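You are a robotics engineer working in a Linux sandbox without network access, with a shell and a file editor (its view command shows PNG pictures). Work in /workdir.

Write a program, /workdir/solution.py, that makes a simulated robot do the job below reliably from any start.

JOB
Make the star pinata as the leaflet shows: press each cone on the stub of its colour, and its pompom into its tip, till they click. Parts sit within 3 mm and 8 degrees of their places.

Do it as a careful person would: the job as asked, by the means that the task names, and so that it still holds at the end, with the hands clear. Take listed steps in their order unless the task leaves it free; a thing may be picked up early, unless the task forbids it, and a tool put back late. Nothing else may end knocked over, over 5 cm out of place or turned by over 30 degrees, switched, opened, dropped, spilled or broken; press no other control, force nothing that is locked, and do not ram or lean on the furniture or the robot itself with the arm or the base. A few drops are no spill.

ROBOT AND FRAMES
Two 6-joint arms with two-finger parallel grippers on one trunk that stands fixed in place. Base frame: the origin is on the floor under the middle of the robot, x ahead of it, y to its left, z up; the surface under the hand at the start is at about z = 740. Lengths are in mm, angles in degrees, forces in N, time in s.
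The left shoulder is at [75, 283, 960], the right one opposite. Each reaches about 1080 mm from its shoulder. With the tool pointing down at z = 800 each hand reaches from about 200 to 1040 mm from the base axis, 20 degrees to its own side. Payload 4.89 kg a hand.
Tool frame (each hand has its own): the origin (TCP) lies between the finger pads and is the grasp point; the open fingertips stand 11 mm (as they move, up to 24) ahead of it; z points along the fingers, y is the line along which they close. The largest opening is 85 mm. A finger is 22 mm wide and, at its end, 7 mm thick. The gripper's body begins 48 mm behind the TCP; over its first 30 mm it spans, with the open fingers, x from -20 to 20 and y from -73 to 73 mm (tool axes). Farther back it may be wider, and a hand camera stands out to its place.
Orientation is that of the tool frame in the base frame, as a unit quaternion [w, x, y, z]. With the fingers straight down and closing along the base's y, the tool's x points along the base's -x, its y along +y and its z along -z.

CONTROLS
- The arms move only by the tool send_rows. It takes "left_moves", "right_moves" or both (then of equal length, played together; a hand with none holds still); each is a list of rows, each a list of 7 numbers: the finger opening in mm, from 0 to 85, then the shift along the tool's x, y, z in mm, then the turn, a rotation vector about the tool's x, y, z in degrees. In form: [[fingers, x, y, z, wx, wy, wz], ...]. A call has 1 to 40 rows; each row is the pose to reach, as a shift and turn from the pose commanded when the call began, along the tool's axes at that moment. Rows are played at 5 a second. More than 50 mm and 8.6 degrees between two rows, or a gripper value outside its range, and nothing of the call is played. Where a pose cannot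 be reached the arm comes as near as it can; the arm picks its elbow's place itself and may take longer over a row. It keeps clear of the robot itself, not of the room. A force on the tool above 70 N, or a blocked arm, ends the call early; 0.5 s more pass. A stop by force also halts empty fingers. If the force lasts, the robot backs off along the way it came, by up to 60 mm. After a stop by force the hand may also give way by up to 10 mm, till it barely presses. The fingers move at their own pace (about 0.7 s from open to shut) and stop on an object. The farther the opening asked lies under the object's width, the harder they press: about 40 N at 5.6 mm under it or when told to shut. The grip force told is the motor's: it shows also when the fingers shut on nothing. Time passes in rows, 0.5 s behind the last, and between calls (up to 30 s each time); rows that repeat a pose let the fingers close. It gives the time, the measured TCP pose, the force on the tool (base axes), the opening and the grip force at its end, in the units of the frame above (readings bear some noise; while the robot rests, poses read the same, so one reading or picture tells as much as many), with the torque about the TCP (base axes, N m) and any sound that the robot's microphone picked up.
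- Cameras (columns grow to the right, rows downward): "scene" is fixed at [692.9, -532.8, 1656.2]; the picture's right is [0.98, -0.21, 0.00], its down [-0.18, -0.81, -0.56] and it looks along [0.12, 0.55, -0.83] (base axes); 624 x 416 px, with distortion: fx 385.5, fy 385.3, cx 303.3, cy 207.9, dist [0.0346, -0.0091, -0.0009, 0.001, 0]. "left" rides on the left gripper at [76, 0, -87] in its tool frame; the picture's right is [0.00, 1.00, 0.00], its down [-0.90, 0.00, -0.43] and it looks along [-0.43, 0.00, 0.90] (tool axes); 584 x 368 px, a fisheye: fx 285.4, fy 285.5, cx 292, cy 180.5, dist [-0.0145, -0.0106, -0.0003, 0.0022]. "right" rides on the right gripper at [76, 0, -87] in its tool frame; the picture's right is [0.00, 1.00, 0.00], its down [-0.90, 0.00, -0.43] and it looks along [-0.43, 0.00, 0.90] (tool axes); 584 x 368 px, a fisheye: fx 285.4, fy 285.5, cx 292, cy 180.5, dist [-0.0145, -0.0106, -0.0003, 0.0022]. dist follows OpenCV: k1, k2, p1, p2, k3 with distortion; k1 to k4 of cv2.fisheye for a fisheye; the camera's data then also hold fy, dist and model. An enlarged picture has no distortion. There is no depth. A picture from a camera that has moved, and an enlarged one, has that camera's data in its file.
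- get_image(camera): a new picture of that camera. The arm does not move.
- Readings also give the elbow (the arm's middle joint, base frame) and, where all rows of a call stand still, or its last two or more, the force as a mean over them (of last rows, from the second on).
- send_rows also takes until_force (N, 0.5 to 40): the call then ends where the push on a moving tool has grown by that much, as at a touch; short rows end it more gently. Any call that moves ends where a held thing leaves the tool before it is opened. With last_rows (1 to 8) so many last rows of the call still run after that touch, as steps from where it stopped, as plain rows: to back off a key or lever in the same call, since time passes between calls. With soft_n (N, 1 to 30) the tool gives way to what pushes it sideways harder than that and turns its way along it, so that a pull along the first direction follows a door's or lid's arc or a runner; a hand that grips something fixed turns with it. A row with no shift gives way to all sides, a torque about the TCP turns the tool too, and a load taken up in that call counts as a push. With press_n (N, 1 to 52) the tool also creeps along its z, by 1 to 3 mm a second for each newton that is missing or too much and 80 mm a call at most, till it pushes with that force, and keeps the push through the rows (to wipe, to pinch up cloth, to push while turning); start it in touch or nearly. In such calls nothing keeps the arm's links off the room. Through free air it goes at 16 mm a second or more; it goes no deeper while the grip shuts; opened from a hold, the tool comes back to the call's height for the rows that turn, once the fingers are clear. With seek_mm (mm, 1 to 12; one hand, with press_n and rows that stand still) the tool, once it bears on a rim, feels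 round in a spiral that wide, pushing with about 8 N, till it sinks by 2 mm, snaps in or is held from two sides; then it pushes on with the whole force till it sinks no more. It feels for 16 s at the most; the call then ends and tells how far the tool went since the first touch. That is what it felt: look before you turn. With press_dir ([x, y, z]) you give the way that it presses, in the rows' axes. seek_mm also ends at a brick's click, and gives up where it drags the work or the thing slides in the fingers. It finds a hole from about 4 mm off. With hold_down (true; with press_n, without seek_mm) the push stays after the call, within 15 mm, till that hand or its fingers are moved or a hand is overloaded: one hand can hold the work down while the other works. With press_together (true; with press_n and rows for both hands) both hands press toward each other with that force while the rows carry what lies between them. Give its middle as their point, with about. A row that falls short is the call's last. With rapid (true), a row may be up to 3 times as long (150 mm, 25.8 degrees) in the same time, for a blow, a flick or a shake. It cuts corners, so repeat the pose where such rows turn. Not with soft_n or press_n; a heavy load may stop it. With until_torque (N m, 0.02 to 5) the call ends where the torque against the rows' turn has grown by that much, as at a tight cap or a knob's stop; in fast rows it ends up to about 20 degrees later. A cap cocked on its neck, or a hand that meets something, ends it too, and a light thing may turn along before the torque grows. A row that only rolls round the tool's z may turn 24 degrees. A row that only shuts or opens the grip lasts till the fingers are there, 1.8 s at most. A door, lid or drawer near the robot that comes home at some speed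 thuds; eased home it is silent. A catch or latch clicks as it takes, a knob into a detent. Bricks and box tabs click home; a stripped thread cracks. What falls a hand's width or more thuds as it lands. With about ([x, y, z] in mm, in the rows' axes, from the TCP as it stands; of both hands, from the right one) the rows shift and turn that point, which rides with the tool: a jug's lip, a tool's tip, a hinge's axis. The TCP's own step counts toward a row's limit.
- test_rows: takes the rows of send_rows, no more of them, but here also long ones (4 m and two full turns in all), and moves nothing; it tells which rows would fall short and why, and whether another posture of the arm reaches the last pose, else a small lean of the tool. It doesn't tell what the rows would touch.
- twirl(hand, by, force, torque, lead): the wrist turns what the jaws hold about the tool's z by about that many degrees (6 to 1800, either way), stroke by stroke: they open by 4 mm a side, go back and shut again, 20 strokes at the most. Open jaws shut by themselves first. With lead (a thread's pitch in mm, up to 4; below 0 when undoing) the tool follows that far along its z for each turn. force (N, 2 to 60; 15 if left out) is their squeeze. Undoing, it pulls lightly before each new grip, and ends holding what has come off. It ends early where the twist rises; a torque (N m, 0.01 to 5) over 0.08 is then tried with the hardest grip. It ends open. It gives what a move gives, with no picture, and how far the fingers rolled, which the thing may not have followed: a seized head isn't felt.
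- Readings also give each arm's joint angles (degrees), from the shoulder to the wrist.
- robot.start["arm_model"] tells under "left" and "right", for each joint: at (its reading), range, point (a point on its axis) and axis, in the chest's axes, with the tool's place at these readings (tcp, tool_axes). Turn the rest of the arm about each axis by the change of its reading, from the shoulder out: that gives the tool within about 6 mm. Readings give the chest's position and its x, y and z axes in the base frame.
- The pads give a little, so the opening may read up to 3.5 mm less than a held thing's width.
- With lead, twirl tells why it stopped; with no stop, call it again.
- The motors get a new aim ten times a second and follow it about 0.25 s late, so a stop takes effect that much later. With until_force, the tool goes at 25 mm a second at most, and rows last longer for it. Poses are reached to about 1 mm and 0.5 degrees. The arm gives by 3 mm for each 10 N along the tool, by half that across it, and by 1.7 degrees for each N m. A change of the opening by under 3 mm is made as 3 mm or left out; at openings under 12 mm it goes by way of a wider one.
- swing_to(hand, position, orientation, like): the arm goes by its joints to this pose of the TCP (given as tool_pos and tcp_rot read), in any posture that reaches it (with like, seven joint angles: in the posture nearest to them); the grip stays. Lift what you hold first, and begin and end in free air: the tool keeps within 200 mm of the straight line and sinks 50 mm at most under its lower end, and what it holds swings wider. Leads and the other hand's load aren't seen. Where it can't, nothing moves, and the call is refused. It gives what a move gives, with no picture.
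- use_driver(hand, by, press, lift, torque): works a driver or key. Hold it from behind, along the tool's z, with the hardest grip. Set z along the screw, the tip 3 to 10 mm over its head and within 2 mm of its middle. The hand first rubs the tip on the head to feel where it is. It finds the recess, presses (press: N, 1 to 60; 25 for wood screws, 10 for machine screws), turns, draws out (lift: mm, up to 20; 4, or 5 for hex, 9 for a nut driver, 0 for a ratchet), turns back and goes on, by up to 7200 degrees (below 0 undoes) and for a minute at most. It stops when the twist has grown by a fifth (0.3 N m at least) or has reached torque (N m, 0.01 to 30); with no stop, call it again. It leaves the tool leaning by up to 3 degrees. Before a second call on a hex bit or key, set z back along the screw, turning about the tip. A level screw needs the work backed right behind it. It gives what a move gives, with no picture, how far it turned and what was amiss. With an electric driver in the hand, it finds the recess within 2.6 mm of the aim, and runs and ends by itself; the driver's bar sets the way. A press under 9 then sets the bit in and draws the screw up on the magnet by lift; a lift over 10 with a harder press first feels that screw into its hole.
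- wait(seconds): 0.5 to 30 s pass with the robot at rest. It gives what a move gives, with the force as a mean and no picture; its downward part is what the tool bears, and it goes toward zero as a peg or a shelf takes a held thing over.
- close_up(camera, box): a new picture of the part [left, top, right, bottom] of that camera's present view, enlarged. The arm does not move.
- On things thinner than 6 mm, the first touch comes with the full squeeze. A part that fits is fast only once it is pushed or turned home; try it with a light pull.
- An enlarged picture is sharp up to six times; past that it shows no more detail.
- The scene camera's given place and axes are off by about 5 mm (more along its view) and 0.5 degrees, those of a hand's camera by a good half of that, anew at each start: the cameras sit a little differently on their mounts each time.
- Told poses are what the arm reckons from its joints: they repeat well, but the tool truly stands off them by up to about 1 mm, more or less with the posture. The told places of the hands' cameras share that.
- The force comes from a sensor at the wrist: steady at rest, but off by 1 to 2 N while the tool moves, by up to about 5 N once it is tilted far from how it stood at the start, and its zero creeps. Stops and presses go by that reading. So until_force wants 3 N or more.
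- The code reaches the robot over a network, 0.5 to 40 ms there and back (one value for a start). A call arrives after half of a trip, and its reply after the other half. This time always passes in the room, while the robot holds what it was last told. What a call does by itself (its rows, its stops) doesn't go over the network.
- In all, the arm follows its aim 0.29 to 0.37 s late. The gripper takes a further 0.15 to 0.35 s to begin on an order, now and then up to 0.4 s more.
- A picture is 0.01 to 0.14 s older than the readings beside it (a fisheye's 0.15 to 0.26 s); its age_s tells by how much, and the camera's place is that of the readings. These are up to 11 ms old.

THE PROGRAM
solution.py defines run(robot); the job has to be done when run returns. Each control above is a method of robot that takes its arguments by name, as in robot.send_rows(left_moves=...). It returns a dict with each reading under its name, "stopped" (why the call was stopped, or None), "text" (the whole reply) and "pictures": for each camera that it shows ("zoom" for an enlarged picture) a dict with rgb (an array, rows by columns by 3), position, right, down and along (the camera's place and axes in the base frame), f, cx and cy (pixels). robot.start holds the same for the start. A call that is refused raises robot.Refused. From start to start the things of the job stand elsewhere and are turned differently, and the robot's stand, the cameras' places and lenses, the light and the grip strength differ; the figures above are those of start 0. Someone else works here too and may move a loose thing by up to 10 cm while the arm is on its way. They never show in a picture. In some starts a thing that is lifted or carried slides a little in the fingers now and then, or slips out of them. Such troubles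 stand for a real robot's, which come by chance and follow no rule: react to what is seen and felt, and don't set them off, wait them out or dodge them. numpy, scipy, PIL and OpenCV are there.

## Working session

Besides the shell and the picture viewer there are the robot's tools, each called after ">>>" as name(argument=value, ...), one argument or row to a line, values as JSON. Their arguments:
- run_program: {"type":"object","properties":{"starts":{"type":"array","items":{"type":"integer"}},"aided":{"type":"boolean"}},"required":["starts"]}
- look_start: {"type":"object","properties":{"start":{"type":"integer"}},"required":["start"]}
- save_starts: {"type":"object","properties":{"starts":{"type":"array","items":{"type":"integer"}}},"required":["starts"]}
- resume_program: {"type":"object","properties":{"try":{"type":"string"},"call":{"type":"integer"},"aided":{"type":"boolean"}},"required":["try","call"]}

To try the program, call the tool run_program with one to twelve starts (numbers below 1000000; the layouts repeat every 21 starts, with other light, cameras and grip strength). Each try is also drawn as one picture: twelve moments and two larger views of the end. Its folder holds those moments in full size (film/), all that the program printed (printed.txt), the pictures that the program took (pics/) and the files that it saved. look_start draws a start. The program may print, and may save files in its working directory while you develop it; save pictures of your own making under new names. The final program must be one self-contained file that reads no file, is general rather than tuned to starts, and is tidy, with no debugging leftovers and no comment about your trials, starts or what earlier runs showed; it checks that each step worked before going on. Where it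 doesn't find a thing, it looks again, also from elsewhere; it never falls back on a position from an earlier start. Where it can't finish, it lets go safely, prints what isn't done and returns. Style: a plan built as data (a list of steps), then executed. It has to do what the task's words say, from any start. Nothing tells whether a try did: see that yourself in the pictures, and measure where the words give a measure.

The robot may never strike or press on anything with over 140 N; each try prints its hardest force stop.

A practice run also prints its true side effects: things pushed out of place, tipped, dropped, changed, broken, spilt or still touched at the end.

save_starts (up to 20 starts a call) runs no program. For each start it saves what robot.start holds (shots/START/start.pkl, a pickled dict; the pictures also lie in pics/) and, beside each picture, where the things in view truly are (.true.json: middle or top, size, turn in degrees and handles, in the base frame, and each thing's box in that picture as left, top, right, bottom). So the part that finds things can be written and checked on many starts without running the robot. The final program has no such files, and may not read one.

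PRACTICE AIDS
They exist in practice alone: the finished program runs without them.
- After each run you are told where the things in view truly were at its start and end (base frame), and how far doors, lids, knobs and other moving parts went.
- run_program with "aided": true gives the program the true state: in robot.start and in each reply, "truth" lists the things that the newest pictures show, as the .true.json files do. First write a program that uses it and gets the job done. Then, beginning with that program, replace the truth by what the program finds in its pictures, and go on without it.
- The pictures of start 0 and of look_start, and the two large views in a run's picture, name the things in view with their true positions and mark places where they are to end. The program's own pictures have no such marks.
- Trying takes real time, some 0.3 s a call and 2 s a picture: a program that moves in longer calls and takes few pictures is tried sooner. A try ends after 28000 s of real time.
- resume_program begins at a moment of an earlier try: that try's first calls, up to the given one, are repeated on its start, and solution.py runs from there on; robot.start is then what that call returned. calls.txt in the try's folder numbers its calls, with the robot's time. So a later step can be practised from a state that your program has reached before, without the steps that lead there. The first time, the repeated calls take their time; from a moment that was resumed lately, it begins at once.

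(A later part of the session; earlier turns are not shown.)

```bash
cd /workdir; ls -la . src work runs; cat src/10_head.py
```

```text
.:
total 68
drwxr-xr-x  8 agent agent  4096 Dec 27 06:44 .
drwxr-xr-x 22 root  root   4096 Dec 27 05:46 ..
drwxr-xr-x  2 agent agent  4096 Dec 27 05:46 pics
drwxr-xr-x 12 agent agent  4096 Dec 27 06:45 runs
drwxr-xr-x 22 agent agent  4096 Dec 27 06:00 shots
-rw-r--r--  1 agent agent 31057 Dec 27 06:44 solution.py
drwxr-xr-x  2 agent agent  4096 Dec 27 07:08 src
drwxr-xr-x  3 agent agent  4096 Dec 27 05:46 start0
drwxr-xr-x  3 agent agent  4096 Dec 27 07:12 work

runs:
total 48
drwxr-xr-x 12 agent agent 4096 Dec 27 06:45 .
drwxr-xr-x  8 agent agent 4096 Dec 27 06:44 ..
drwxr-xr-x  3 agent agent 4096 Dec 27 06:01 002_start1
drwxr-xr-x  4 agent agent 4096 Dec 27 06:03 003_start0
drwxr-xr-x  4 agent agent 4096 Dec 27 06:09 004_start4
drwxr-xr-x  4 agent agent 4096 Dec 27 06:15 005_start4
drwxr-xr-x  4 agent agent 4096 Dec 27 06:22 006_start4
drwxr-xr-x  4 agent agent 4096 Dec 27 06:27 007_start4
drwxr-xr-x  4 agent agent 4096 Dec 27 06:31 008_start4
drwxr-xr-x  4 agent agent 4096 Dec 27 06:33 009_start4
drwxr-xr-x  4 agent agent 4096 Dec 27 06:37 010_start4
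drwxr-xr-x  4 agent agent 4096 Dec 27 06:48 011_start0

src:
total 76
drwxr-xr-x 2 agent agent  4096 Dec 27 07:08 .
drwxr-xr-x 8 agent agent  4096 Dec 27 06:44 ..
-rw-r--r-- 1 agent agent  6221 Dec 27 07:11 10_head.py
-rw-r--r-- 1 agent agent 14964 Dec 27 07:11 20_space.py
-rw-r--r-- 1 agent agent 10492 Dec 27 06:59 30_view.py
-rw-r--r-- 1 agent agent 13130 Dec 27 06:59 40_find.py
-rw-r--r-- 1 agent agent 16015 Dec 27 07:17 50_plan.py

work:
total 28116
drwxr-xr-x 3 agent agent    4096 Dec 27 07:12 .
drwxr-xr-x 8 agent agent    4096 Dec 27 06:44 ..
-rw-r--r-- 1 agent agent    2989 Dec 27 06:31 base.py
-rw-r--r-- 1 agent agent     276 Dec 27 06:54 cal0.pkl
-rw-r--r-- 1 agent agent    2101 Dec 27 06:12 col.py
drwxr-xr-x 2 agent agent    4096 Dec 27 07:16 d
-rw-r--r-- 1 agent agent    1978 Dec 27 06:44 dev_collect.py
-rw-r--r-- 1 agent agent     487 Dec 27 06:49 dump.py
-rw-r--r-- 1 agent agent    1933 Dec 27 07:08 fake.py
-rw-r--r-- 1 agent agent    2267 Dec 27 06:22 fitpot.py
-rw-r--r-- 1 agent agent    1224 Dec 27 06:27 grid.py
-rw-r--r-- 1 agent agent    2501 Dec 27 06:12 kin.py
-rw-r--r-- 1 agent agent    2351 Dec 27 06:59 lib.py
-rw-r--r-- 1 agent agent 3158726 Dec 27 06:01 m_left_0.png
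-rw-r--r-- 1 agent agent 3256576 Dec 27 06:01 m_left_1.png
-rw-r--r-- 1 agent agent 1601898 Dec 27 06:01 m_left_2.png
-rw-r--r-- 1 agent agent 3181622 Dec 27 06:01 m_right_0.png
-rw-r--r-- 1 agent agent 3193808 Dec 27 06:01 m_right_1.png
-rw-r--r-- 1 agent agent 1634383 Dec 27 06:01 m_right_2.png
-rw-r--r-- 1 agent agent 3635985 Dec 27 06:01 m_scene_0.png
-rw-r--r-- 1 agent agent 3634275 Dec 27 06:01 m_scene_1.png
-rw-r--r-- 1 agent agent 1927052 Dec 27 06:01 m_scene_2.png
-rw-r--r-- 1 agent agent    1047 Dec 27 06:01 mont.py
-rw-r--r-- 1 agent agent   20579 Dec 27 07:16 p0.txt
-rw-r--r-- 1 agent agent   20688 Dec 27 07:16 p1.txt
-rw-r--r-- 1 agent agent     272 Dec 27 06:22 potx.npy
-rw-r--r-- 1 agent agent     711 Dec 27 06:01 sum.py
-rw-r--r-- 1 agent agent 2005097 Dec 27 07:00 t.png
-rw-r--r-- 1 agent agent     680 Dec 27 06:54 t1.py
-rw-r--r-- 1 agent agent    2404 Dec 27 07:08 t10.py
-rw-r--r-- 1 agent agent     596 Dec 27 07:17 t11.py
-rw-r--r-- 1 agent agent 1338176 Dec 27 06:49 t2.png
-rw-r--r-- 1 agent agent    2423 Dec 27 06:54 t2.py
-rw-r--r-- 1 agent agent     692 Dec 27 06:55 t3.py
-rw-r--r-- 1 agent agent    2730 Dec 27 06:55 t4.py
-rw-r--r-- 1 agent agent     669 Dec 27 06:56 t5.py
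-rw-r--r-- 1 agent agent     808 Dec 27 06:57 t6.py
-rw-r--r-- 1 agent agent    2111 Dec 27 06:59 t7.py
-rw-r--r-- 1 agent agent    1488 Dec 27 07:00 t8.py
-rw-r--r-- 1 agent agent     840 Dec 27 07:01 t9.py
-rw-r--r-- 1 agent agent    1167 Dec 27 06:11 testkin.py
-rw-r--r-- 1 agent agent     627 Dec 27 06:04 tile.py
-rw-r--r-- 1 agent agent   24421 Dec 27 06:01 truth.txt
-rw-r--r-- 1 agent agent    3756 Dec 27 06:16 vis0.py
"""Builds the star pinata.

The pot is turned so that one stub after the other faces the working hand. That hand
sets the part on loosely, guided by both hand cameras; then the other hand holds the pot
and the part is pressed till it clicks.  Lengths are in mm, angles in degrees.
"""
import copy
import itertools
import math
from collections import namedtuple

import cv2
import numpy as np
from scipy.optimize import least_squares
from scipy.spatial.transform import Rotation

# The leaflet's steps, in its order.
PLAN = [
    ("survey",),
    ("calibrate",),
    ("station", "cone"),
    ("fit", "cone", "orange"),
    ("fit", "cone", "blue"),
    ("fit", "cone", "green"),
    ("fit", "cone", "red"),
    ("fit", "cone", "purple"),
    ("fit", "cone", "pink"),
    ("fit", "cone", "yellow"),
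    ("station", "pompom"),
    ("fit", "pompom", "orange"),
    ("fit", "pompom", "blue"),
    ("fit", "pompom", "red"),
    ("fit", "pompom", "purple"),
    ("fit", "pompom", "pink"),
    ("fit", "pompom", "green"),
    ("fit", "pompom", "yellow"),
    ("inspect",),
]

# Hue, its tolerance and the least saturation of each colour.
COLOURS = {
    "orange": (21, 11, 0.64),
    "blue": (224, 17, 0.38),
    "red": (-1, 11, 0.54),
    "purple": (271, 21, 0.32),
    "pink": (-29, 16, 0.42),
    "green": (135, 28, 0.30),
    "yellow": (48, 12, 0.56),
}
RING = ["orange", "blue", "red", "purple", "pink", "green"]  # clockwise from above
TOP = "yellow"

# The kit. Profiles are (place along the axis, radius); a stub's count from the pot's middle.
TABLE = 740.0
POT_HEIGHT, POT_RADIUS, STUB_RISE = 90.0, 55.0, 25.2
FLANGE = [(50.6, 23.4), (58.1, 23.4)]
PLUG = [(58.1, 18.0), (68.6, 18.0), (75.1, 14.1)]
CONE = [(0.0, 22.1), (15.0, 21.9), (91.8, 7.2)]
BALL, FRINGE, BALL_FLAT, PEG_END, PEG_RADIUS = 13.5, 15.0, 12.2, 27.2, 2.4
BOARDS = {"cone": (220.0, 9.0), "pompom": (190.0, 22.0)}  # side and thickness
LEAFLET = (420.0, 297.0, 30.0)  # width, height and lean
SEAT = {"cone": FLANGE[1][0], "pompom": FLANGE[1][0] + CONE[-1][0] + BALL_FLAT}
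OVERLAP = {"cone": PLUG[-1][0] - PLUG[0][0], "pompom": PEG_END - BALL_FLAT}

PARTS = [(kind, colour) for kind in ("cone", "pompom") for colour in COLOURS]

# The work.
APPROACH, LIFT, RELEASE = 45.0, 40.0, 11.0  # way in to a grasp, way up from it, opening to let go
SERVING, HOLDING = 112.0, 187.0  # azimuths, towards the worker, of the served stub and of the holder's camera

UP = np.array([0.0, 0.0, 1.0])


class Trouble(Exception):
    """A step did not go as planned."""


# ------------------------------------------------------------------ geometry

class Pose(namedtuple("Pose", "p R")):
    """A place and three axes (the columns of R)."""

    @property
    def z(self):
        return self.R[:, 2]

    def apply(self, points):
        return np.asarray(points, float) @ self.R.T + self.p

    def times(self, other):
        return Pose(self.apply(other.p), self.R @ other.R)

    def inverse(self):
        return Pose(-self.p @ self.R, self.R.T)

    def shifted(self, by):
        return Pose(self.p + by, self.R)

    def backed(self, by):
        return self.shifted(-by * self.z)


def norm(v):
    return math.sqrt(np.dot(v, v))


def unit(v):
    return np.asarray(v, float) / max(norm(v), 1e-9)


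def cross(a, b):
    return np.array([a[1] * b[2] - a[2] * b[1], a[2] * b[0] - a[0] * b[2], a[0] * b[1] - a[1] * b[0]])


def wrap(degrees):
    return (degrees + 180.0) % 360.0 - 180.0


def heading(azimuth, rise=0.0):
    a, e = math.radians(azimuth), math.radians(rise)
    return np.array([math.cos(a) * math.cos(e), math.sin(a) * math.cos(e), math.sin(e)])


def azimuth_of(v):
    return math.degrees(math.atan2(v[1], v[0]))


def angle(a, b):
    return math.degrees(math.atan2(norm(cross(a, b)), float(np.dot(a, b))))


def spin(vector):
    """Rotation matrix of a rotation vector in degrees."""
    return cv2.Rodrigues(np.radians(np.asarray(vector, float)))[0]


def spin_of(R):
    return Rotation.from_matrix(R).as_rotvec(degrees=True)


def swing(a, b):
    """Rotation vector of the least turn that takes direction a to b."""
    return unit(cross(a, b)) * angle(a, b)


def frame(z, x=None):
    """Axes with the given z, and x as near to the given one as can be."""
    z = unit(z)
    if x is None or norm(cross(z, x)) < 1e-4:
        x = np.eye(3)[np.argmin(np.abs(z))]
    x = unit(x - z * np.dot(x, z))
    return np.column_stack([x, cross(z, x), z])


def revolve(profile, count=40):
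    turn = np.linspace(0, 2 * np.pi, count, endpoint=False)
    return np.vstack([np.c_[r * np.cos(turn), r * np.sin(turn), np.full(count, s)] for s, r in profile])


def sphere(count):
    """Evenly spread unit vectors."""
    z, turn = np.linspace(-1, 1, 2 * count + 1)[1::2], np.arange(count) * math.pi * (3 - math.sqrt(5))
    return np.c_[np.sqrt(1 - z * z) * np.cos(turn), np.sqrt(1 - z * z) * np.sin(turn), z]


def cone_radius(s):
    return float(np.interp(s, *zip(*CONE)))


def pot_pose(x, y, yaw, z=TABLE + POT_HEIGHT):
    """The pot stands upright; its x axis points to the first stub of the ring."""
    return Pose(np.array([x, y, z], float), spin([0, 0, yaw]))


def stub_pose(colour, out=0.0):
    """A frame on a stub's axis, in the pot's frame; z points outward."""
    axis = UP if colour == TOP else heading(-60 * RING.index(colour), STUB_RISE)
    return Pose(axis * out, frame(axis, UP))


BALL_PROFILE = [(FRINGE * math.sin(t), FRINGE * math.cos(t)) for t in np.linspace(-0.95, 1.3, 14)]
PEG_PROFILE = [(-PEG_END, 1.3), (4.0 - PEG_END, PEG_RADIUS), (-BALL_FLAT, PEG_RADIUS)]
DIRECTIONS = sphere(6000)
OUTLINE = {"cone": revolve(CONE), "pompom": revolve(BALL_PROFILE, 28), "peg": revolve(PEG_PROFILE, 20),
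           "ball": sphere(400) * FRINGE}


def pot_pieces(fitted):
    """Convex coloured pieces (points, colour) of the pot with the parts that it bears."""
    pieces = []
    for colour in COLOURS:
        pieces.append((stub_pose(colour).apply(revolve(FLANGE)), colour))
        if ("cone", colour) not in fitted:
            pieces.append((stub_pose(colour).apply(revolve(PLUG)), colour))
    for kind, colour in fitted:
        pieces.append((stub_pose(colour, SEAT[kind]).apply(OUTLINE[kind]), colour))
    return pieces
```

```bash
cd /workdir; cat src/20_space.py
```

```text
# ------------------------------------------------------------------ free space

class Solids:
    """Obstacles as tapered rods, balls and boxes, standing on the table."""

    def __init__(self, floor=TABLE):
        self.floor = floor
        self.rods, self.balls, self.boxes = [], [], []

    def add_profile(self, pose, profile):
        for (s0, r0), (s1, r1) in zip(profile, profile[1:]):
            self.rods.append(np.r_[pose.p + s0 * pose.z, pose.z, s1 - s0, r0, r1])

    def add_part(self, kind, pose):
        if kind == "cone":
            self.add_profile(pose, CONE)
        else:
            self.balls.append(np.r_[pose.p, BALL])
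            self.add_profile(pose, [(-PEG_END, PEG_RADIUS), (0.0, PEG_RADIUS)])

    def add_pot(self, pose, fitted):
        self.balls.append(np.r_[pose.p, POT_RADIUS])
        self.add_profile(pose, [(-POT_HEIGHT, POT_RADIUS), (8 - POT_HEIGHT, POT_RADIUS), (-50.0, 22.0)])
        for colour in COLOURS:
            stub = pose.times(stub_pose(colour))
            self.add_profile(stub, FLANGE)
            if ("cone", colour) not in fitted:
                self.add_profile(stub, PLUG)
        for kind, colour in fitted:
            self.add_part(kind, pose.times(stub_pose(colour, SEAT[kind])))

    def distance(self, points):
        """Distance of each point from the nearest solid (negative inside)."""
        least = points[:, 2] - self.floor
        square = (points ** 2).sum(1)[:, None]
        if self.rods:
            rod = np.array(self.rods)
            base, axis, length, r0, r1 = rod[:, :3], rod[:, 3:6], rod[:, 6], rod[:, 7], rod[:, 8]
            s = points @ axis.T - (base * axis).sum(1)
            off = np.sqrt(np.maximum(square - 2 * points @ base.T + (base ** 2).sum(1) - s * s, 0))
            slope = (r1 - r0) / length
            side = (off - r0 - slope * np.clip(s, 0, length)) / np.hypot(1, slope)
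            end = np.maximum(-s, s - length)
            gap = np.where((side > 0) & (end > 0), np.hypot(side, end), np.maximum(side, end))
            least = np.minimum(least, gap.min(1))
        if self.balls:
            ball = np.array(self.balls)
            far = np.sqrt(np.maximum(square - 2 * points @ ball[:, :3].T + (ball[:, :3] ** 2).sum(1), 0))
            least = np.minimum(least, (far - ball[:, 3]).min(1))
        for pose, half in self.boxes:
            q = np.abs((points - pose.p) @ pose.R) - half
            least = np.minimum(least, np.linalg.norm(np.maximum(q, 0), axis=1) + np.minimum(q.max(1), 0))
        return least

    def clearance(self, balls):
        """The least gap between the solids and balls given as rows (x, y, z, radius)."""
        group = np.arange(len(balls)) // 12  # only groups whose first ball is near enough are measured in full
        lead = balls[::12]
        near = self.distance(lead[:, :3])
        offset = balls[:, :3] - lead[group, :3]
        close = balls[near[group] - np.sqrt((offset * offset).sum(1)) - balls[:, 3] <= (near - lead[:, 3]).min() + 1e-6]
        return float((self.distance(close[:, :3]) - close[:, 3]).min())


def fingertip(gap):
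    """How far the fingertips stand ahead of the tool's origin."""
    return float(np.interp(gap, [0, 25, 40, 50, 65, 85], [24.6, 24.5, 23.2, 21.6, 18.3, 11.5]))


def finger_boxes(gap):
    """The fingers' boxes in the tool frame, as (low corner, high corner, point spacing)."""
    tip, g = fingertip(gap), gap / 2
    one = [((-11, g, tip - 38), (11, g + 7, tip), 3.7),
           ((-9, g + 7, tip - 38), (9, g + 13.5, tip - 6), 8),
           ((-19, g - 1, tip - 58), (19, g + 14, tip - 38), 11),
           ((-14, g + 14, tip - 62), (14, g + 34, tip - 42), 11),
           ((-19, g + 10, -92), (19, 67 + gap / 14, tip - 62), 16)]
    return one + [((lo[0], -hi[1], lo[2]), (hi[0], -lo[1], hi[2]), step) for lo, hi, step in one]


BODY_BOXES = [((-20, -42, -102), (20, 42, -47), 14),
              ((-55, -19, -121), (-30, 19, -82), 14),
              ((64, -21, -116), (99, 21, -81), 14),
              ((36, -10, -126), (70, 10, -104), 20)]
_hand_balls = {}


def hand_balls(gap):
    """The hand's surface in the tool frame; all but the pads keep a few mm more room."""
    gap = round(gap)
    if gap not in _hand_balls:
        rows = [[0, 0, -back, 41] for back in range(140, 240, 20)]
        rows += [[*point, 4] for point in revolve([(-102, 37.5), (-118, 37.5)], 16)]
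        for lo, hi, step in finger_boxes(gap) + BODY_BOXES:
            ticks = [np.linspace(a, b, math.ceil((b - a) / step) + 1) for a, b in zip(lo, hi)]
            grid = np.array(list(itertools.product(*ticks)))
            skin = grid[(np.isclose(grid, lo) | np.isclose(grid, hi)).any(1)]
            rows += [[*point, 0 if step < 10 else step / 4] for point in skin]
        _hand_balls[gap] = np.array(rows, float)
    return _hand_balls[gap]


# The hand in a few large balls, as the other arm has to reckon with it.
HAND_BULK = np.array([[0, y, z, r] for y, z, r in [(0, 0, 26), (-35, 0, 26), (35, 0, 26), (-45, -40, 36), (45, -40, 36),
                                                   (-45, -80, 36), (45, -80, 36), (0, -60, 36), (0, -110, 56),
                                                   (0, -160, 44), (0, -200, 44)]] + [[80, 0, -98, 32]], float)


def placed(balls, pose):
    return np.c_[pose.apply(balls[:, :3]), balls[:, 3]]


def part_balls(kind):
    """A part's shape as balls in its own frame."""
    if kind == "cone":
        return np.c_[revolve([(s, cone_radius(s)) for s in np.linspace(0, CONE[-1][0], 9)], 12), np.zeros(108)]
    return np.array([[0, 0, 0, BALL]] + [[0, 0, -s, PEG_RADIUS] for s in (15, 19, 22, 25)], float)


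# ------------------------------------------------------------------ arms

class Arm:
    """Closed-form kinematics of one arm, measured from the model that the robot gives."""

    LIMITS = np.array([[-120, 120], [-70, 104], [15, 156], [-55, 262], [22, 158], [-168, 168]], float)
    SPACING = np.array([np.roll([1 - t, t, 0, 0, 0, 0, 0], first) for first, count in ((0, 8), (2, 4), (4, 4), (6, 1))
                        for t in np.linspace(0, 1, count)])

    def __init__(self, start, side):
        model = start["arm_model"][side]
        chest = np.array(start["chest position"], float)
        point = np.array(model["point"], float) + chest
        axis = np.array(model["axis"], float)
        self.side = 1.0 if side == "left" else -1.0
        self.base = point[0]
        self.upper = norm(cross(point[3] - point[1], axis[1]))
        self.fore = norm(cross(point[4] - point[3], axis[1]))
        self.elbow_offset = (point[3] - point[0]) @ axis[1]
        self.offset = (point[5] - point[0]) @ axis[1]
        self.wrist = abs((point[6] - point[5]) @ axis[5])
        self.tool = abs((np.array(model["tcp"]) + chest - point[5]) @ np.array(model["tool_axes"][2]))

    def plane(self, p, z):
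        """The last wrist joint, the arm plane's azimuth and normal, and the middle wrist axis."""
        last = p - self.tool * z
        d = last - self.base
        azimuth = azimuth_of(d) - math.degrees(math.asin(self.offset / max(math.hypot(d[0], d[1]), 200.0)))
        across = heading(azimuth + 90)
        return last, azimuth, across, unit(cross(z, across))

    def roll(self, pose):
        link = self.plane(pose.p, pose.z)[3]
        return math.degrees(math.atan2(link @ pose.R[:, 1], -link @ pose.R[:, 0]))

    def rolled(self, p, z, roll):
        """The tool pose at p along z with the last joint at the given angle."""
        return Pose(p, frame(z, spin(z * roll) @ -self.plane(p, z)[3]))

    def joints(self, pose):
        """The joint angles at a tool pose, or None if the arm is too short or too long for it."""
        last, azimuth, across, link = self.plane(pose.p, pose.z)
        ahead, middle = heading(azimuth), last - self.wrist * link - self.base
        x, h = middle @ ahead, middle[2]
        c = (x * x + h * h - self.upper ** 2 - self.fore ** 2) / (2 * self.upper * self.fore)
        if abs(c) > 1 or norm((last - self.base)[:2]) < 220:
            return None
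        bend = math.acos(c)
        lift = math.atan2(x, h) - math.atan2(self.fore * math.sin(bend), self.upper + self.fore * c)
        pitch = (math.degrees(lift + bend + math.atan2(link[2], link @ ahead)) + 76) % 360 - 76
        roll = math.atan2(link @ pose.R[:, 1], -link @ pose.R[:, 0])
        return np.array([azimuth, math.degrees(lift), math.degrees(bend), pitch, angle(pose.z, across), math.degrees(roll)])

    def reaches(self, pose, slack=0.0):
        joints = self.joints(pose)
        return joints is not None and bool((np.abs(joints - np.clip(joints, *self.LIMITS.T)) <= slack).all())

    def links(self, pose):
        """The forearm and the wrist as balls."""
        last, azimuth, across, link = self.plane(pose.p, pose.z)
        joints, middle = self.joints(pose), last - self.wrist * link
        elbow = self.base + self.elbow_offset * across + self.upper * heading(azimuth, 30 if joints is None else 90 - joints[1])
        first = middle + (self.elbow_offset - self.offset) * across
        ends = np.array([elbow, first, first + 20 * self.side * across, middle, middle - 20 * link, last, last - 20 * pose.z])
        return np.c_[self.SPACING @ ends, np.full(len(self.SPACING), 49.0)]

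    def path(self, a, b, step=30.0, turn=7.0):
        """Poses from a to b: the tool goes straight and its last joint turns evenly."""
        tilt, roll_a, roll_b = swing(a.z, b.z), self.roll(a), self.roll(b)

        def at(t):
            return self.rolled(a.p + t * (b.p - a.p), spin(tilt * t) @ a.z, roll_a + t * (roll_b - roll_a))

        probe = [at(t) for t in np.linspace(0, 1, 7)]
        fastest = 6 * max(norm(spin_of(u.R.T @ v.R)) for u, v in zip(probe, probe[1:]))
        count = max(1, math.ceil(max(norm(b.p - a.p) / step, fastest / turn)))
        return at, count


class Hand:
    """One hand: its readings, its moves and its camera."""

    def __init__(self, rig, side):
        self.rig, self.side = rig, side
        self.arm = Arm(rig.robot.start, side)
        self.opening = min(85.0, self.gap)
        self.lens = rig.robot.start["pictures"][side]
        self.mount = self.pose.inverse().times(camera_pose(self.lens))
        self.mount_error = np.zeros(6)
        self.load = None  # the held part: (kind, pose in the tool frame)

    def reading(self, name):
        return self.rig.state[f"{self.side}_{name}"]

    @property
    def pose(self):
        w, x, y, z = self.reading("tcp_rot")
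        return Pose(np.array(self.reading("tool_pos"), float), Rotation.from_quat([x, y, z, w]).as_matrix())

    @property
    def gap(self):
        return float(self.reading("finger_gap"))

    def balls(self, pose, gap, load=None):
        """Hand, arm and load as balls with the tool at a pose within reach."""
        rows = [placed(hand_balls(gap), pose), self.arm.links(pose)]
        if load:
            rows.append(placed(part_balls(load[0]), pose.times(load[1])))
        return np.vstack(rows)

    def bulk(self):
        return np.vstack([placed(HAND_BULK, self.pose), self.arm.links(self.pose)])

    def play(self, poses, **options):
        """Sends the poses as rows; tells whether all were played."""
        for first in range(0, len(poses), 40):
            back = self.pose.inverse()
            steps = [back.times(pose) for pose in poses[first:first + 40]]
            rows = [[float(v) for v in (self.opening, *step.p, *spin_of(step.R))] for step in steps]
            if self.rig.call("send_rows", **{self.side + "_moves": rows}, **options)["stopped"]:
                return False
        return True

    def move(self, goal, step=42.0, turn=7.5, settle=1, **options):
        """Goes straight to a pose, easing in and out; tells whether nothing stopped it."""
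        start = self.pose
        at, count = self.arm.path(start, goal, step, turn)
        pace = np.ones(count) if count < 3 else np.r_[0.3, 0.7, np.ones(count - 2), 0.7, 0.3]
        poses = [at(t) for t in np.cumsum(pace) / pace.sum()]
        while poses:
            # A call's rows stay well under half a turn from its start.
            turned = [norm(spin_of(self.pose.R.T @ pose.R)) > 150 for pose in poses[:38]] + [True]
            batch, poses = poses[:turned.index(True)], poses[turned.index(True):]
            if not self.play(batch + batch[-1:] * settle, **options):
                return False
            if norm(self.pose.p - batch[-1].p) > 25:
                raise Trouble(f"the {self.side} arm fell short")
        return True

    def set_gap(self, opening):
        self.opening = float(opening)
        self.play([self.pose] * 2)

    def aim(self, target, direction, distance, x_hint, above=6.0):
        """The tool pose whose camera sees the target from that direction, clear of the fingers."""
        sight = frame(-unit(direction), x_hint)
        ray = self.mount.R @ np.array([0, -math.sin(math.radians(above)), math.cos(math.radians(above))])
        R = sight @ frame(ray, np.array([1.0, 0, 0])).T
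        return Pose(target + distance * unit(direction) - R @ self.mount.p, R)

    def look(self, target=None, half=None):
        """An enlarged picture of the ball about the target, or of the whole middle of the view."""
        height, width = self.lens["rgb"].shape[:2]
        if target is None:
            u, v, size = self.lens["cx"], height / 2, height / 2
        else:
            ray = self.pose.times(self.mount).inverse().apply(target)
            u, v = self.lens["f"] * math.radians(angle(ray, UP)) * unit(ray[:2]) + [self.lens["cx"], self.lens["cy"]]
            size = np.clip(self.lens["f"] * half / norm(ray), 30, height / 2)
        u, v = np.clip(u, size, width - size), np.clip(v, size, height - size)
        box = [int(u - size), int(v - size), int(u + size), int(v + size)]
        picture = self.rig.call("close_up", camera=self.side, box=box)["pictures"]["zoom"]
        view = View(picture, self.side, self.mount_error)
        for hand in self.rig.hands.values():
            view.hide(hand.pose, finger_boxes(hand.gap) + BODY_BOXES[:1 if hand is self else 4], target)
        return view


class Rig:
    """The robot, its latest readings and what its microphone has picked up."""

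    def __init__(self, robot):
        self.robot, self.state, self.clicks = robot, dict(robot.start), 0
        self.hands = {side: Hand(self, side) for side in ("left", "right")}

    def call(self, name, **arguments):
        try:
            reply = getattr(self.robot, name)(**arguments)
        except self.robot.Refused as refusal:
            raise Trouble(f"{name} was refused: {refusal}") from refusal
        self.state.update(reply)
        heard = " ".join(line for line in reply["text"].splitlines() if line.startswith("heard"))
        self.clicks += "snap" in heard or "click" in heard
        return reply

    def other(self, hand):
        return self.hands["right" if hand.side == "left" else "left"]
```

```bash
cd /workdir; cat src/30_view.py
```

```text
# ------------------------------------------------------------------ pictures

def camera_pose(picture):
    axes = np.array([picture["right"], picture["down"], picture["along"]], float).T
    return Pose(np.array(picture["position"], float), Rotation.from_matrix(axes).as_matrix())


class View:
    """An enlarged picture with its camera and a colour label for each pixel."""

    def __init__(self, picture, side, mount_error):
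        self.side, self.told = side, camera_pose(picture)
        self.f, self.centre = float(picture["f"]), np.array([picture["cx"], picture["cy"]], float)
        self.correct(mount_error)
        self.rgb = np.asarray(picture["rgb"], np.float32) / 255
        self.hidden = np.zeros(self.rgb.shape[:2], np.uint8)
        hue, saturation, value = cv2.split(cv2.cvtColor(cv2.GaussianBlur(self.rgb, (0, 0), 0.8), cv2.COLOR_RGB2HSV))
        masks = {colour: (np.abs(wrap(hue - h)) < width) & (saturation > least) & (value > 0.1)
                 for colour, (h, width, least) in COLOURS.items()}
        masks["wood"] = (np.abs(hue - 27) < 16) & (saturation > 0.2) & (value > 0.15) & ~masks["orange"] & ~masks["yellow"]
        masks["white"] = (saturation < 0.2) & (value > 0.8 * np.median(value))
        self.mask = {name: mask.astype(np.uint8) for name, mask in masks.items()}

    def correct(self, error):
        self.camera = self.told.times(Pose(np.array(error[:3], float), spin(error[3:])))

    def project(self, points):
        v = (points - self.camera.p) @ self.camera.R
        return v[..., :2] / np.maximum(v[..., 2:], 5.0) * self.f + self.centre

    def rays(self, pixels):
        pixels = np.asarray(pixels, float)
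        v = np.concatenate([(pixels - self.centre) / self.f, np.ones(pixels.shape[:-1] + (1,))], -1)
        return v @ self.camera.R.T / np.linalg.norm(v, axis=-1, keepdims=True)

    def on_level(self, pixels, z):
        rays = self.rays(pixels)
        return self.camera.p + rays * (z - self.camera.p[2]) / np.minimum(rays[..., 2:], -1e-3)

    def scale(self, point):
        """Pixels to the mm at a point."""
        return self.f / max((point - self.camera.p) @ self.camera.z, 5.0)

    def sample(self, image, pixels, outside=0.0):
        grid = np.asarray(pixels, np.float32)
        flat = grid.reshape(-1, grid.shape[-2], 2)
        blocks = [cv2.remap(image, flat[i:i + 30000], None, cv2.INTER_LINEAR, borderValue=[outside] * 3)
                  for i in range(0, len(flat), 30000)]
        return np.concatenate(blocks).reshape(grid.shape[:-1] + image.shape[2:])

    def sees(self, points):
        pixels = np.atleast_2d(self.project(points))
        return self.sample(self.hidden, pixels, 1) == 0

    def paint(self, points, canvas=None):
        """The filled outline of a convex body."""
        canvas = np.zeros_like(self.hidden) if canvas is None else canvas
        pixels = np.clip(self.project(points), -20000, 20000).astype(np.float32)
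        cv2.fillConvexPoly(canvas, np.round(cv2.convexHull(pixels) * 4).astype(np.int32), 1, shift=2)
        return canvas

    def without(self, bodies):
        """The same view with these convex bodies marked as hiding what lies behind them."""
        view = copy.copy(self)
        view.hidden = self.hidden.copy()
        for points in bodies:
            if ((points - self.camera.p) @ self.camera.z).min() > 10:
                self.paint(points, view.hidden)
        return view

    def hide(self, pose, boxes, target):
        """Marks what the boxes of a hand cover, as far as they are nearer than the target."""
        reach = np.inf if target is None else norm(target - self.camera.p) + 6
        for lo, hi, _ in boxes:
            corners = pose.apply(list(itertools.product(*zip(np.subtract(lo, 1), np.add(hi, 1)))))
            ahead = (corners - self.camera.p) @ self.camera.z
            if ahead.min() > 10 and norm(corners.mean(0) - self.camera.p) < reach:
                self.paint(corners, self.hidden)

    def edges(self, pieces, index, reach):
        """Finds the picture's edges across the outline of one convex piece.

        Gives for each edge two of the piece's points with the share between them, the
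        outline's normal, and the edge's pixel. A piece without a colour takes any edge.
        """
        points, colour = pieces[index]
        pixels = self.project(points)
        hull = cv2.convexHull(pixels.astype(np.float32), returnPoints=False)[:, 0]
        if len(hull) < 3 or np.ptp(pixels, axis=0).max() > 4000:
            return None
        follow = np.roll(hull, -1)
        run = pixels[follow] - pixels[hull]
        length = np.maximum(np.linalg.norm(run, axis=1), 1e-6)
        start = np.r_[0, np.cumsum(length)]
        along = np.arange(0, start[-1], np.clip(start[-1] / 150, 2.5, 8.0))
        k = np.searchsorted(start, along, "right") - 1
        share = (along - start[k]) / length[k]
        spot = pixels[hull[k]] + run[k] * share[:, None]
        normal = np.c_[run[k, 1], -run[k, 0]] / length[k, None]
        normal *= np.sign(((spot - pixels.mean(0)) * normal).sum(1))[:, None]

        cover = self.hidden.copy()
        for other, (body, tint) in enumerate(pieces):
            if other != index and tint is not None and (tint == colour or colour is None):
                self.paint(body, cover)
        free = self.sample(cover, spot + 1.5 * normal, 1) == 0
        reach = max(2.0, round(reach * self.scale(points.mean(0))))
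        offset = np.arange(-reach - 4, reach + 4.1, 0.5)
        line = spot[:, None] + normal[:, None] * offset[None, :, None]
        profile = self.sample(self.rgb, line)
        slope = np.linalg.norm(profile[:, 4:] - profile[:, :-4], axis=2) ** 2
        slope = np.pad(slope, ((0, 0), (2, 2)))
        if colour is None:
            score = np.sqrt(slope) / (profile.mean((1, 2))[:, None] + 0.05) / 0.12
            nearness = 1 - 0.5 * (offset / reach) ** 2
        else:
            inside = self.sample(self.mask[colour].astype(np.float32), line, 0.5)
            inside[self.sample(self.hidden, line) > 0] = 0.5
            score = cv2.filter2D(inside, -1, np.r_[np.ones(7), 0, -np.ones(7)][None] / 7)
            nearness = 1 - 0.15 * np.abs(offset) / reach
        best = np.argmax((score * nearness)[:, 8:-8], 1) + 8
        good = free & (score[np.arange(len(best)), best] > 0.75)
        window = best[:, None] + np.arange(-5, 6)
        weight = np.take_along_axis(slope, window, 1)
        weight = np.maximum(weight - 0.3 * weight.max(1, keepdims=True), 0) + 1e-12
        edge = spot + normal * ((weight * offset[window]).sum(1) / weight.sum(1))[:, None]
        if not good.any():
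            return None
        return hull[k][good], follow[k][good], share[good], normal[good], edge[good]


Fit = namedtuple("Fit", "x gaps")


def fit_outlines(views, bodies, place, spread, reaches, start=None):
    """Moves bodies till their outlines lie on the pictures' edges.

    bodies are lists of pieces; place(x) gives their poses (and may correct the cameras).
    x is held near zero with the given spread; the reaches (mm) narrow the search in turn.
    The result's gaps tell, for each body, how far the edges lie from its outline.
    """
    spread = np.asarray(spread, float)
    x = np.zeros(len(spread)) if start is None else np.array(start, float)
    for reach in reaches:
        poses, found = place(x), []
        for b, body in enumerate(bodies):
            pieces = [(poses[b].apply(points), colour) for points, colour in body]
            for view in views:
                rows = []
                for i, (points, _) in enumerate(body):
                    hit = view.edges(pieces, i, reach)
                    if hit:
                        first, second, share, normal, edge = hit
                        rows.append(np.c_[points[first] + (points[second] - points[first]) * share[:, None],
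                                          normal, edge])
                if rows:
                    rows = np.vstack(rows)
                    found.append((b, view, rows, view.scale(poses[b].apply(rows[:, :3].mean(0)))))

        def gaps(x):
            poses = place(x)
            return [((view.project(poses[b].apply(rows[:, :3])) - rows[:, 5:]) * rows[:, 3:5]).sum(1) / scale
                    for b, view, rows, scale in found]

        def residuals(x):
            tolerance = max(0.25, reach / 4)
            gap = np.concatenate(gaps(x) + [np.zeros(0)]) / tolerance
            return np.r_[0.5 * np.sign(gap) * np.sqrt(np.log1p(gap ** 2)), x / spread]

        x = least_squares(residuals, x, x_scale=spread, diff_step=None, max_nfev=8).x
    final = gaps(x)
    return Fit(x, [np.concatenate([g for g, item in zip(final, found) if item[0] == b] + [np.zeros(0)])
                   for b in range(len(bodies))])


def support(gaps, within=0.8):
    """How many edges agree with an outline."""
    return int((np.abs(gaps) < within).sum())


def nudged(pose, x):
    """The pose shifted by x[:3] and leant by x[3:5] about its own x and y."""
    return Pose(pose.p + x[:3], pose.R @ spin([x[3], x[4], 0]))


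def slid(pot, x):
    """The pot shifted on the table by x[:2] and turned by x[2]."""
    return Pose(pot.p + [x[0], x[1], 0], spin([0, 0, x[2]]) @ pot.R)


def likeness(views, points, colour):
    """How well the colour fills a convex body's outline and ends there: 0 to 1, or None if unseen."""
    scores = []
    for view in views:
        if ((points - view.camera.p) @ view.camera.z).min() < 30:
            continue
        hull = cv2.convexHull(view.project(points).astype(np.float32))[:, 0]
        rim = math.ceil(5 * view.scale(points[0]))
        low = np.maximum(np.floor(hull.min(0)).astype(int) - rim, 0)
        high = np.minimum(np.ceil(hull.max(0)).astype(int) + rim + 1, view.hidden.shape[::-1])
        if (high <= low).any():
            continue
        window = np.s_[low[1]:high[1], low[0]:high[0]]
        corners = np.round((hull - low) * 4).astype(np.int32)
        shape = cv2.fillConvexPoly(np.zeros_like(view.hidden[window]), corners, 1, shift=2)
        around = cv2.polylines(shape.copy(), [corners], True, 1, 2 * rim, shift=2) > shape
        shown = view.hidden[window] == 0
        inside, tinted = shown & (shape > 0), shown & (view.mask[colour][window] > 0)
        if inside.sum() > 0.45 * cv2.contourArea(hull):
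            scores.append((inside & tinted).sum() / (inside.sum() + (around & tinted).sum()))
    return float(np.mean(scores)) if scores else None
```

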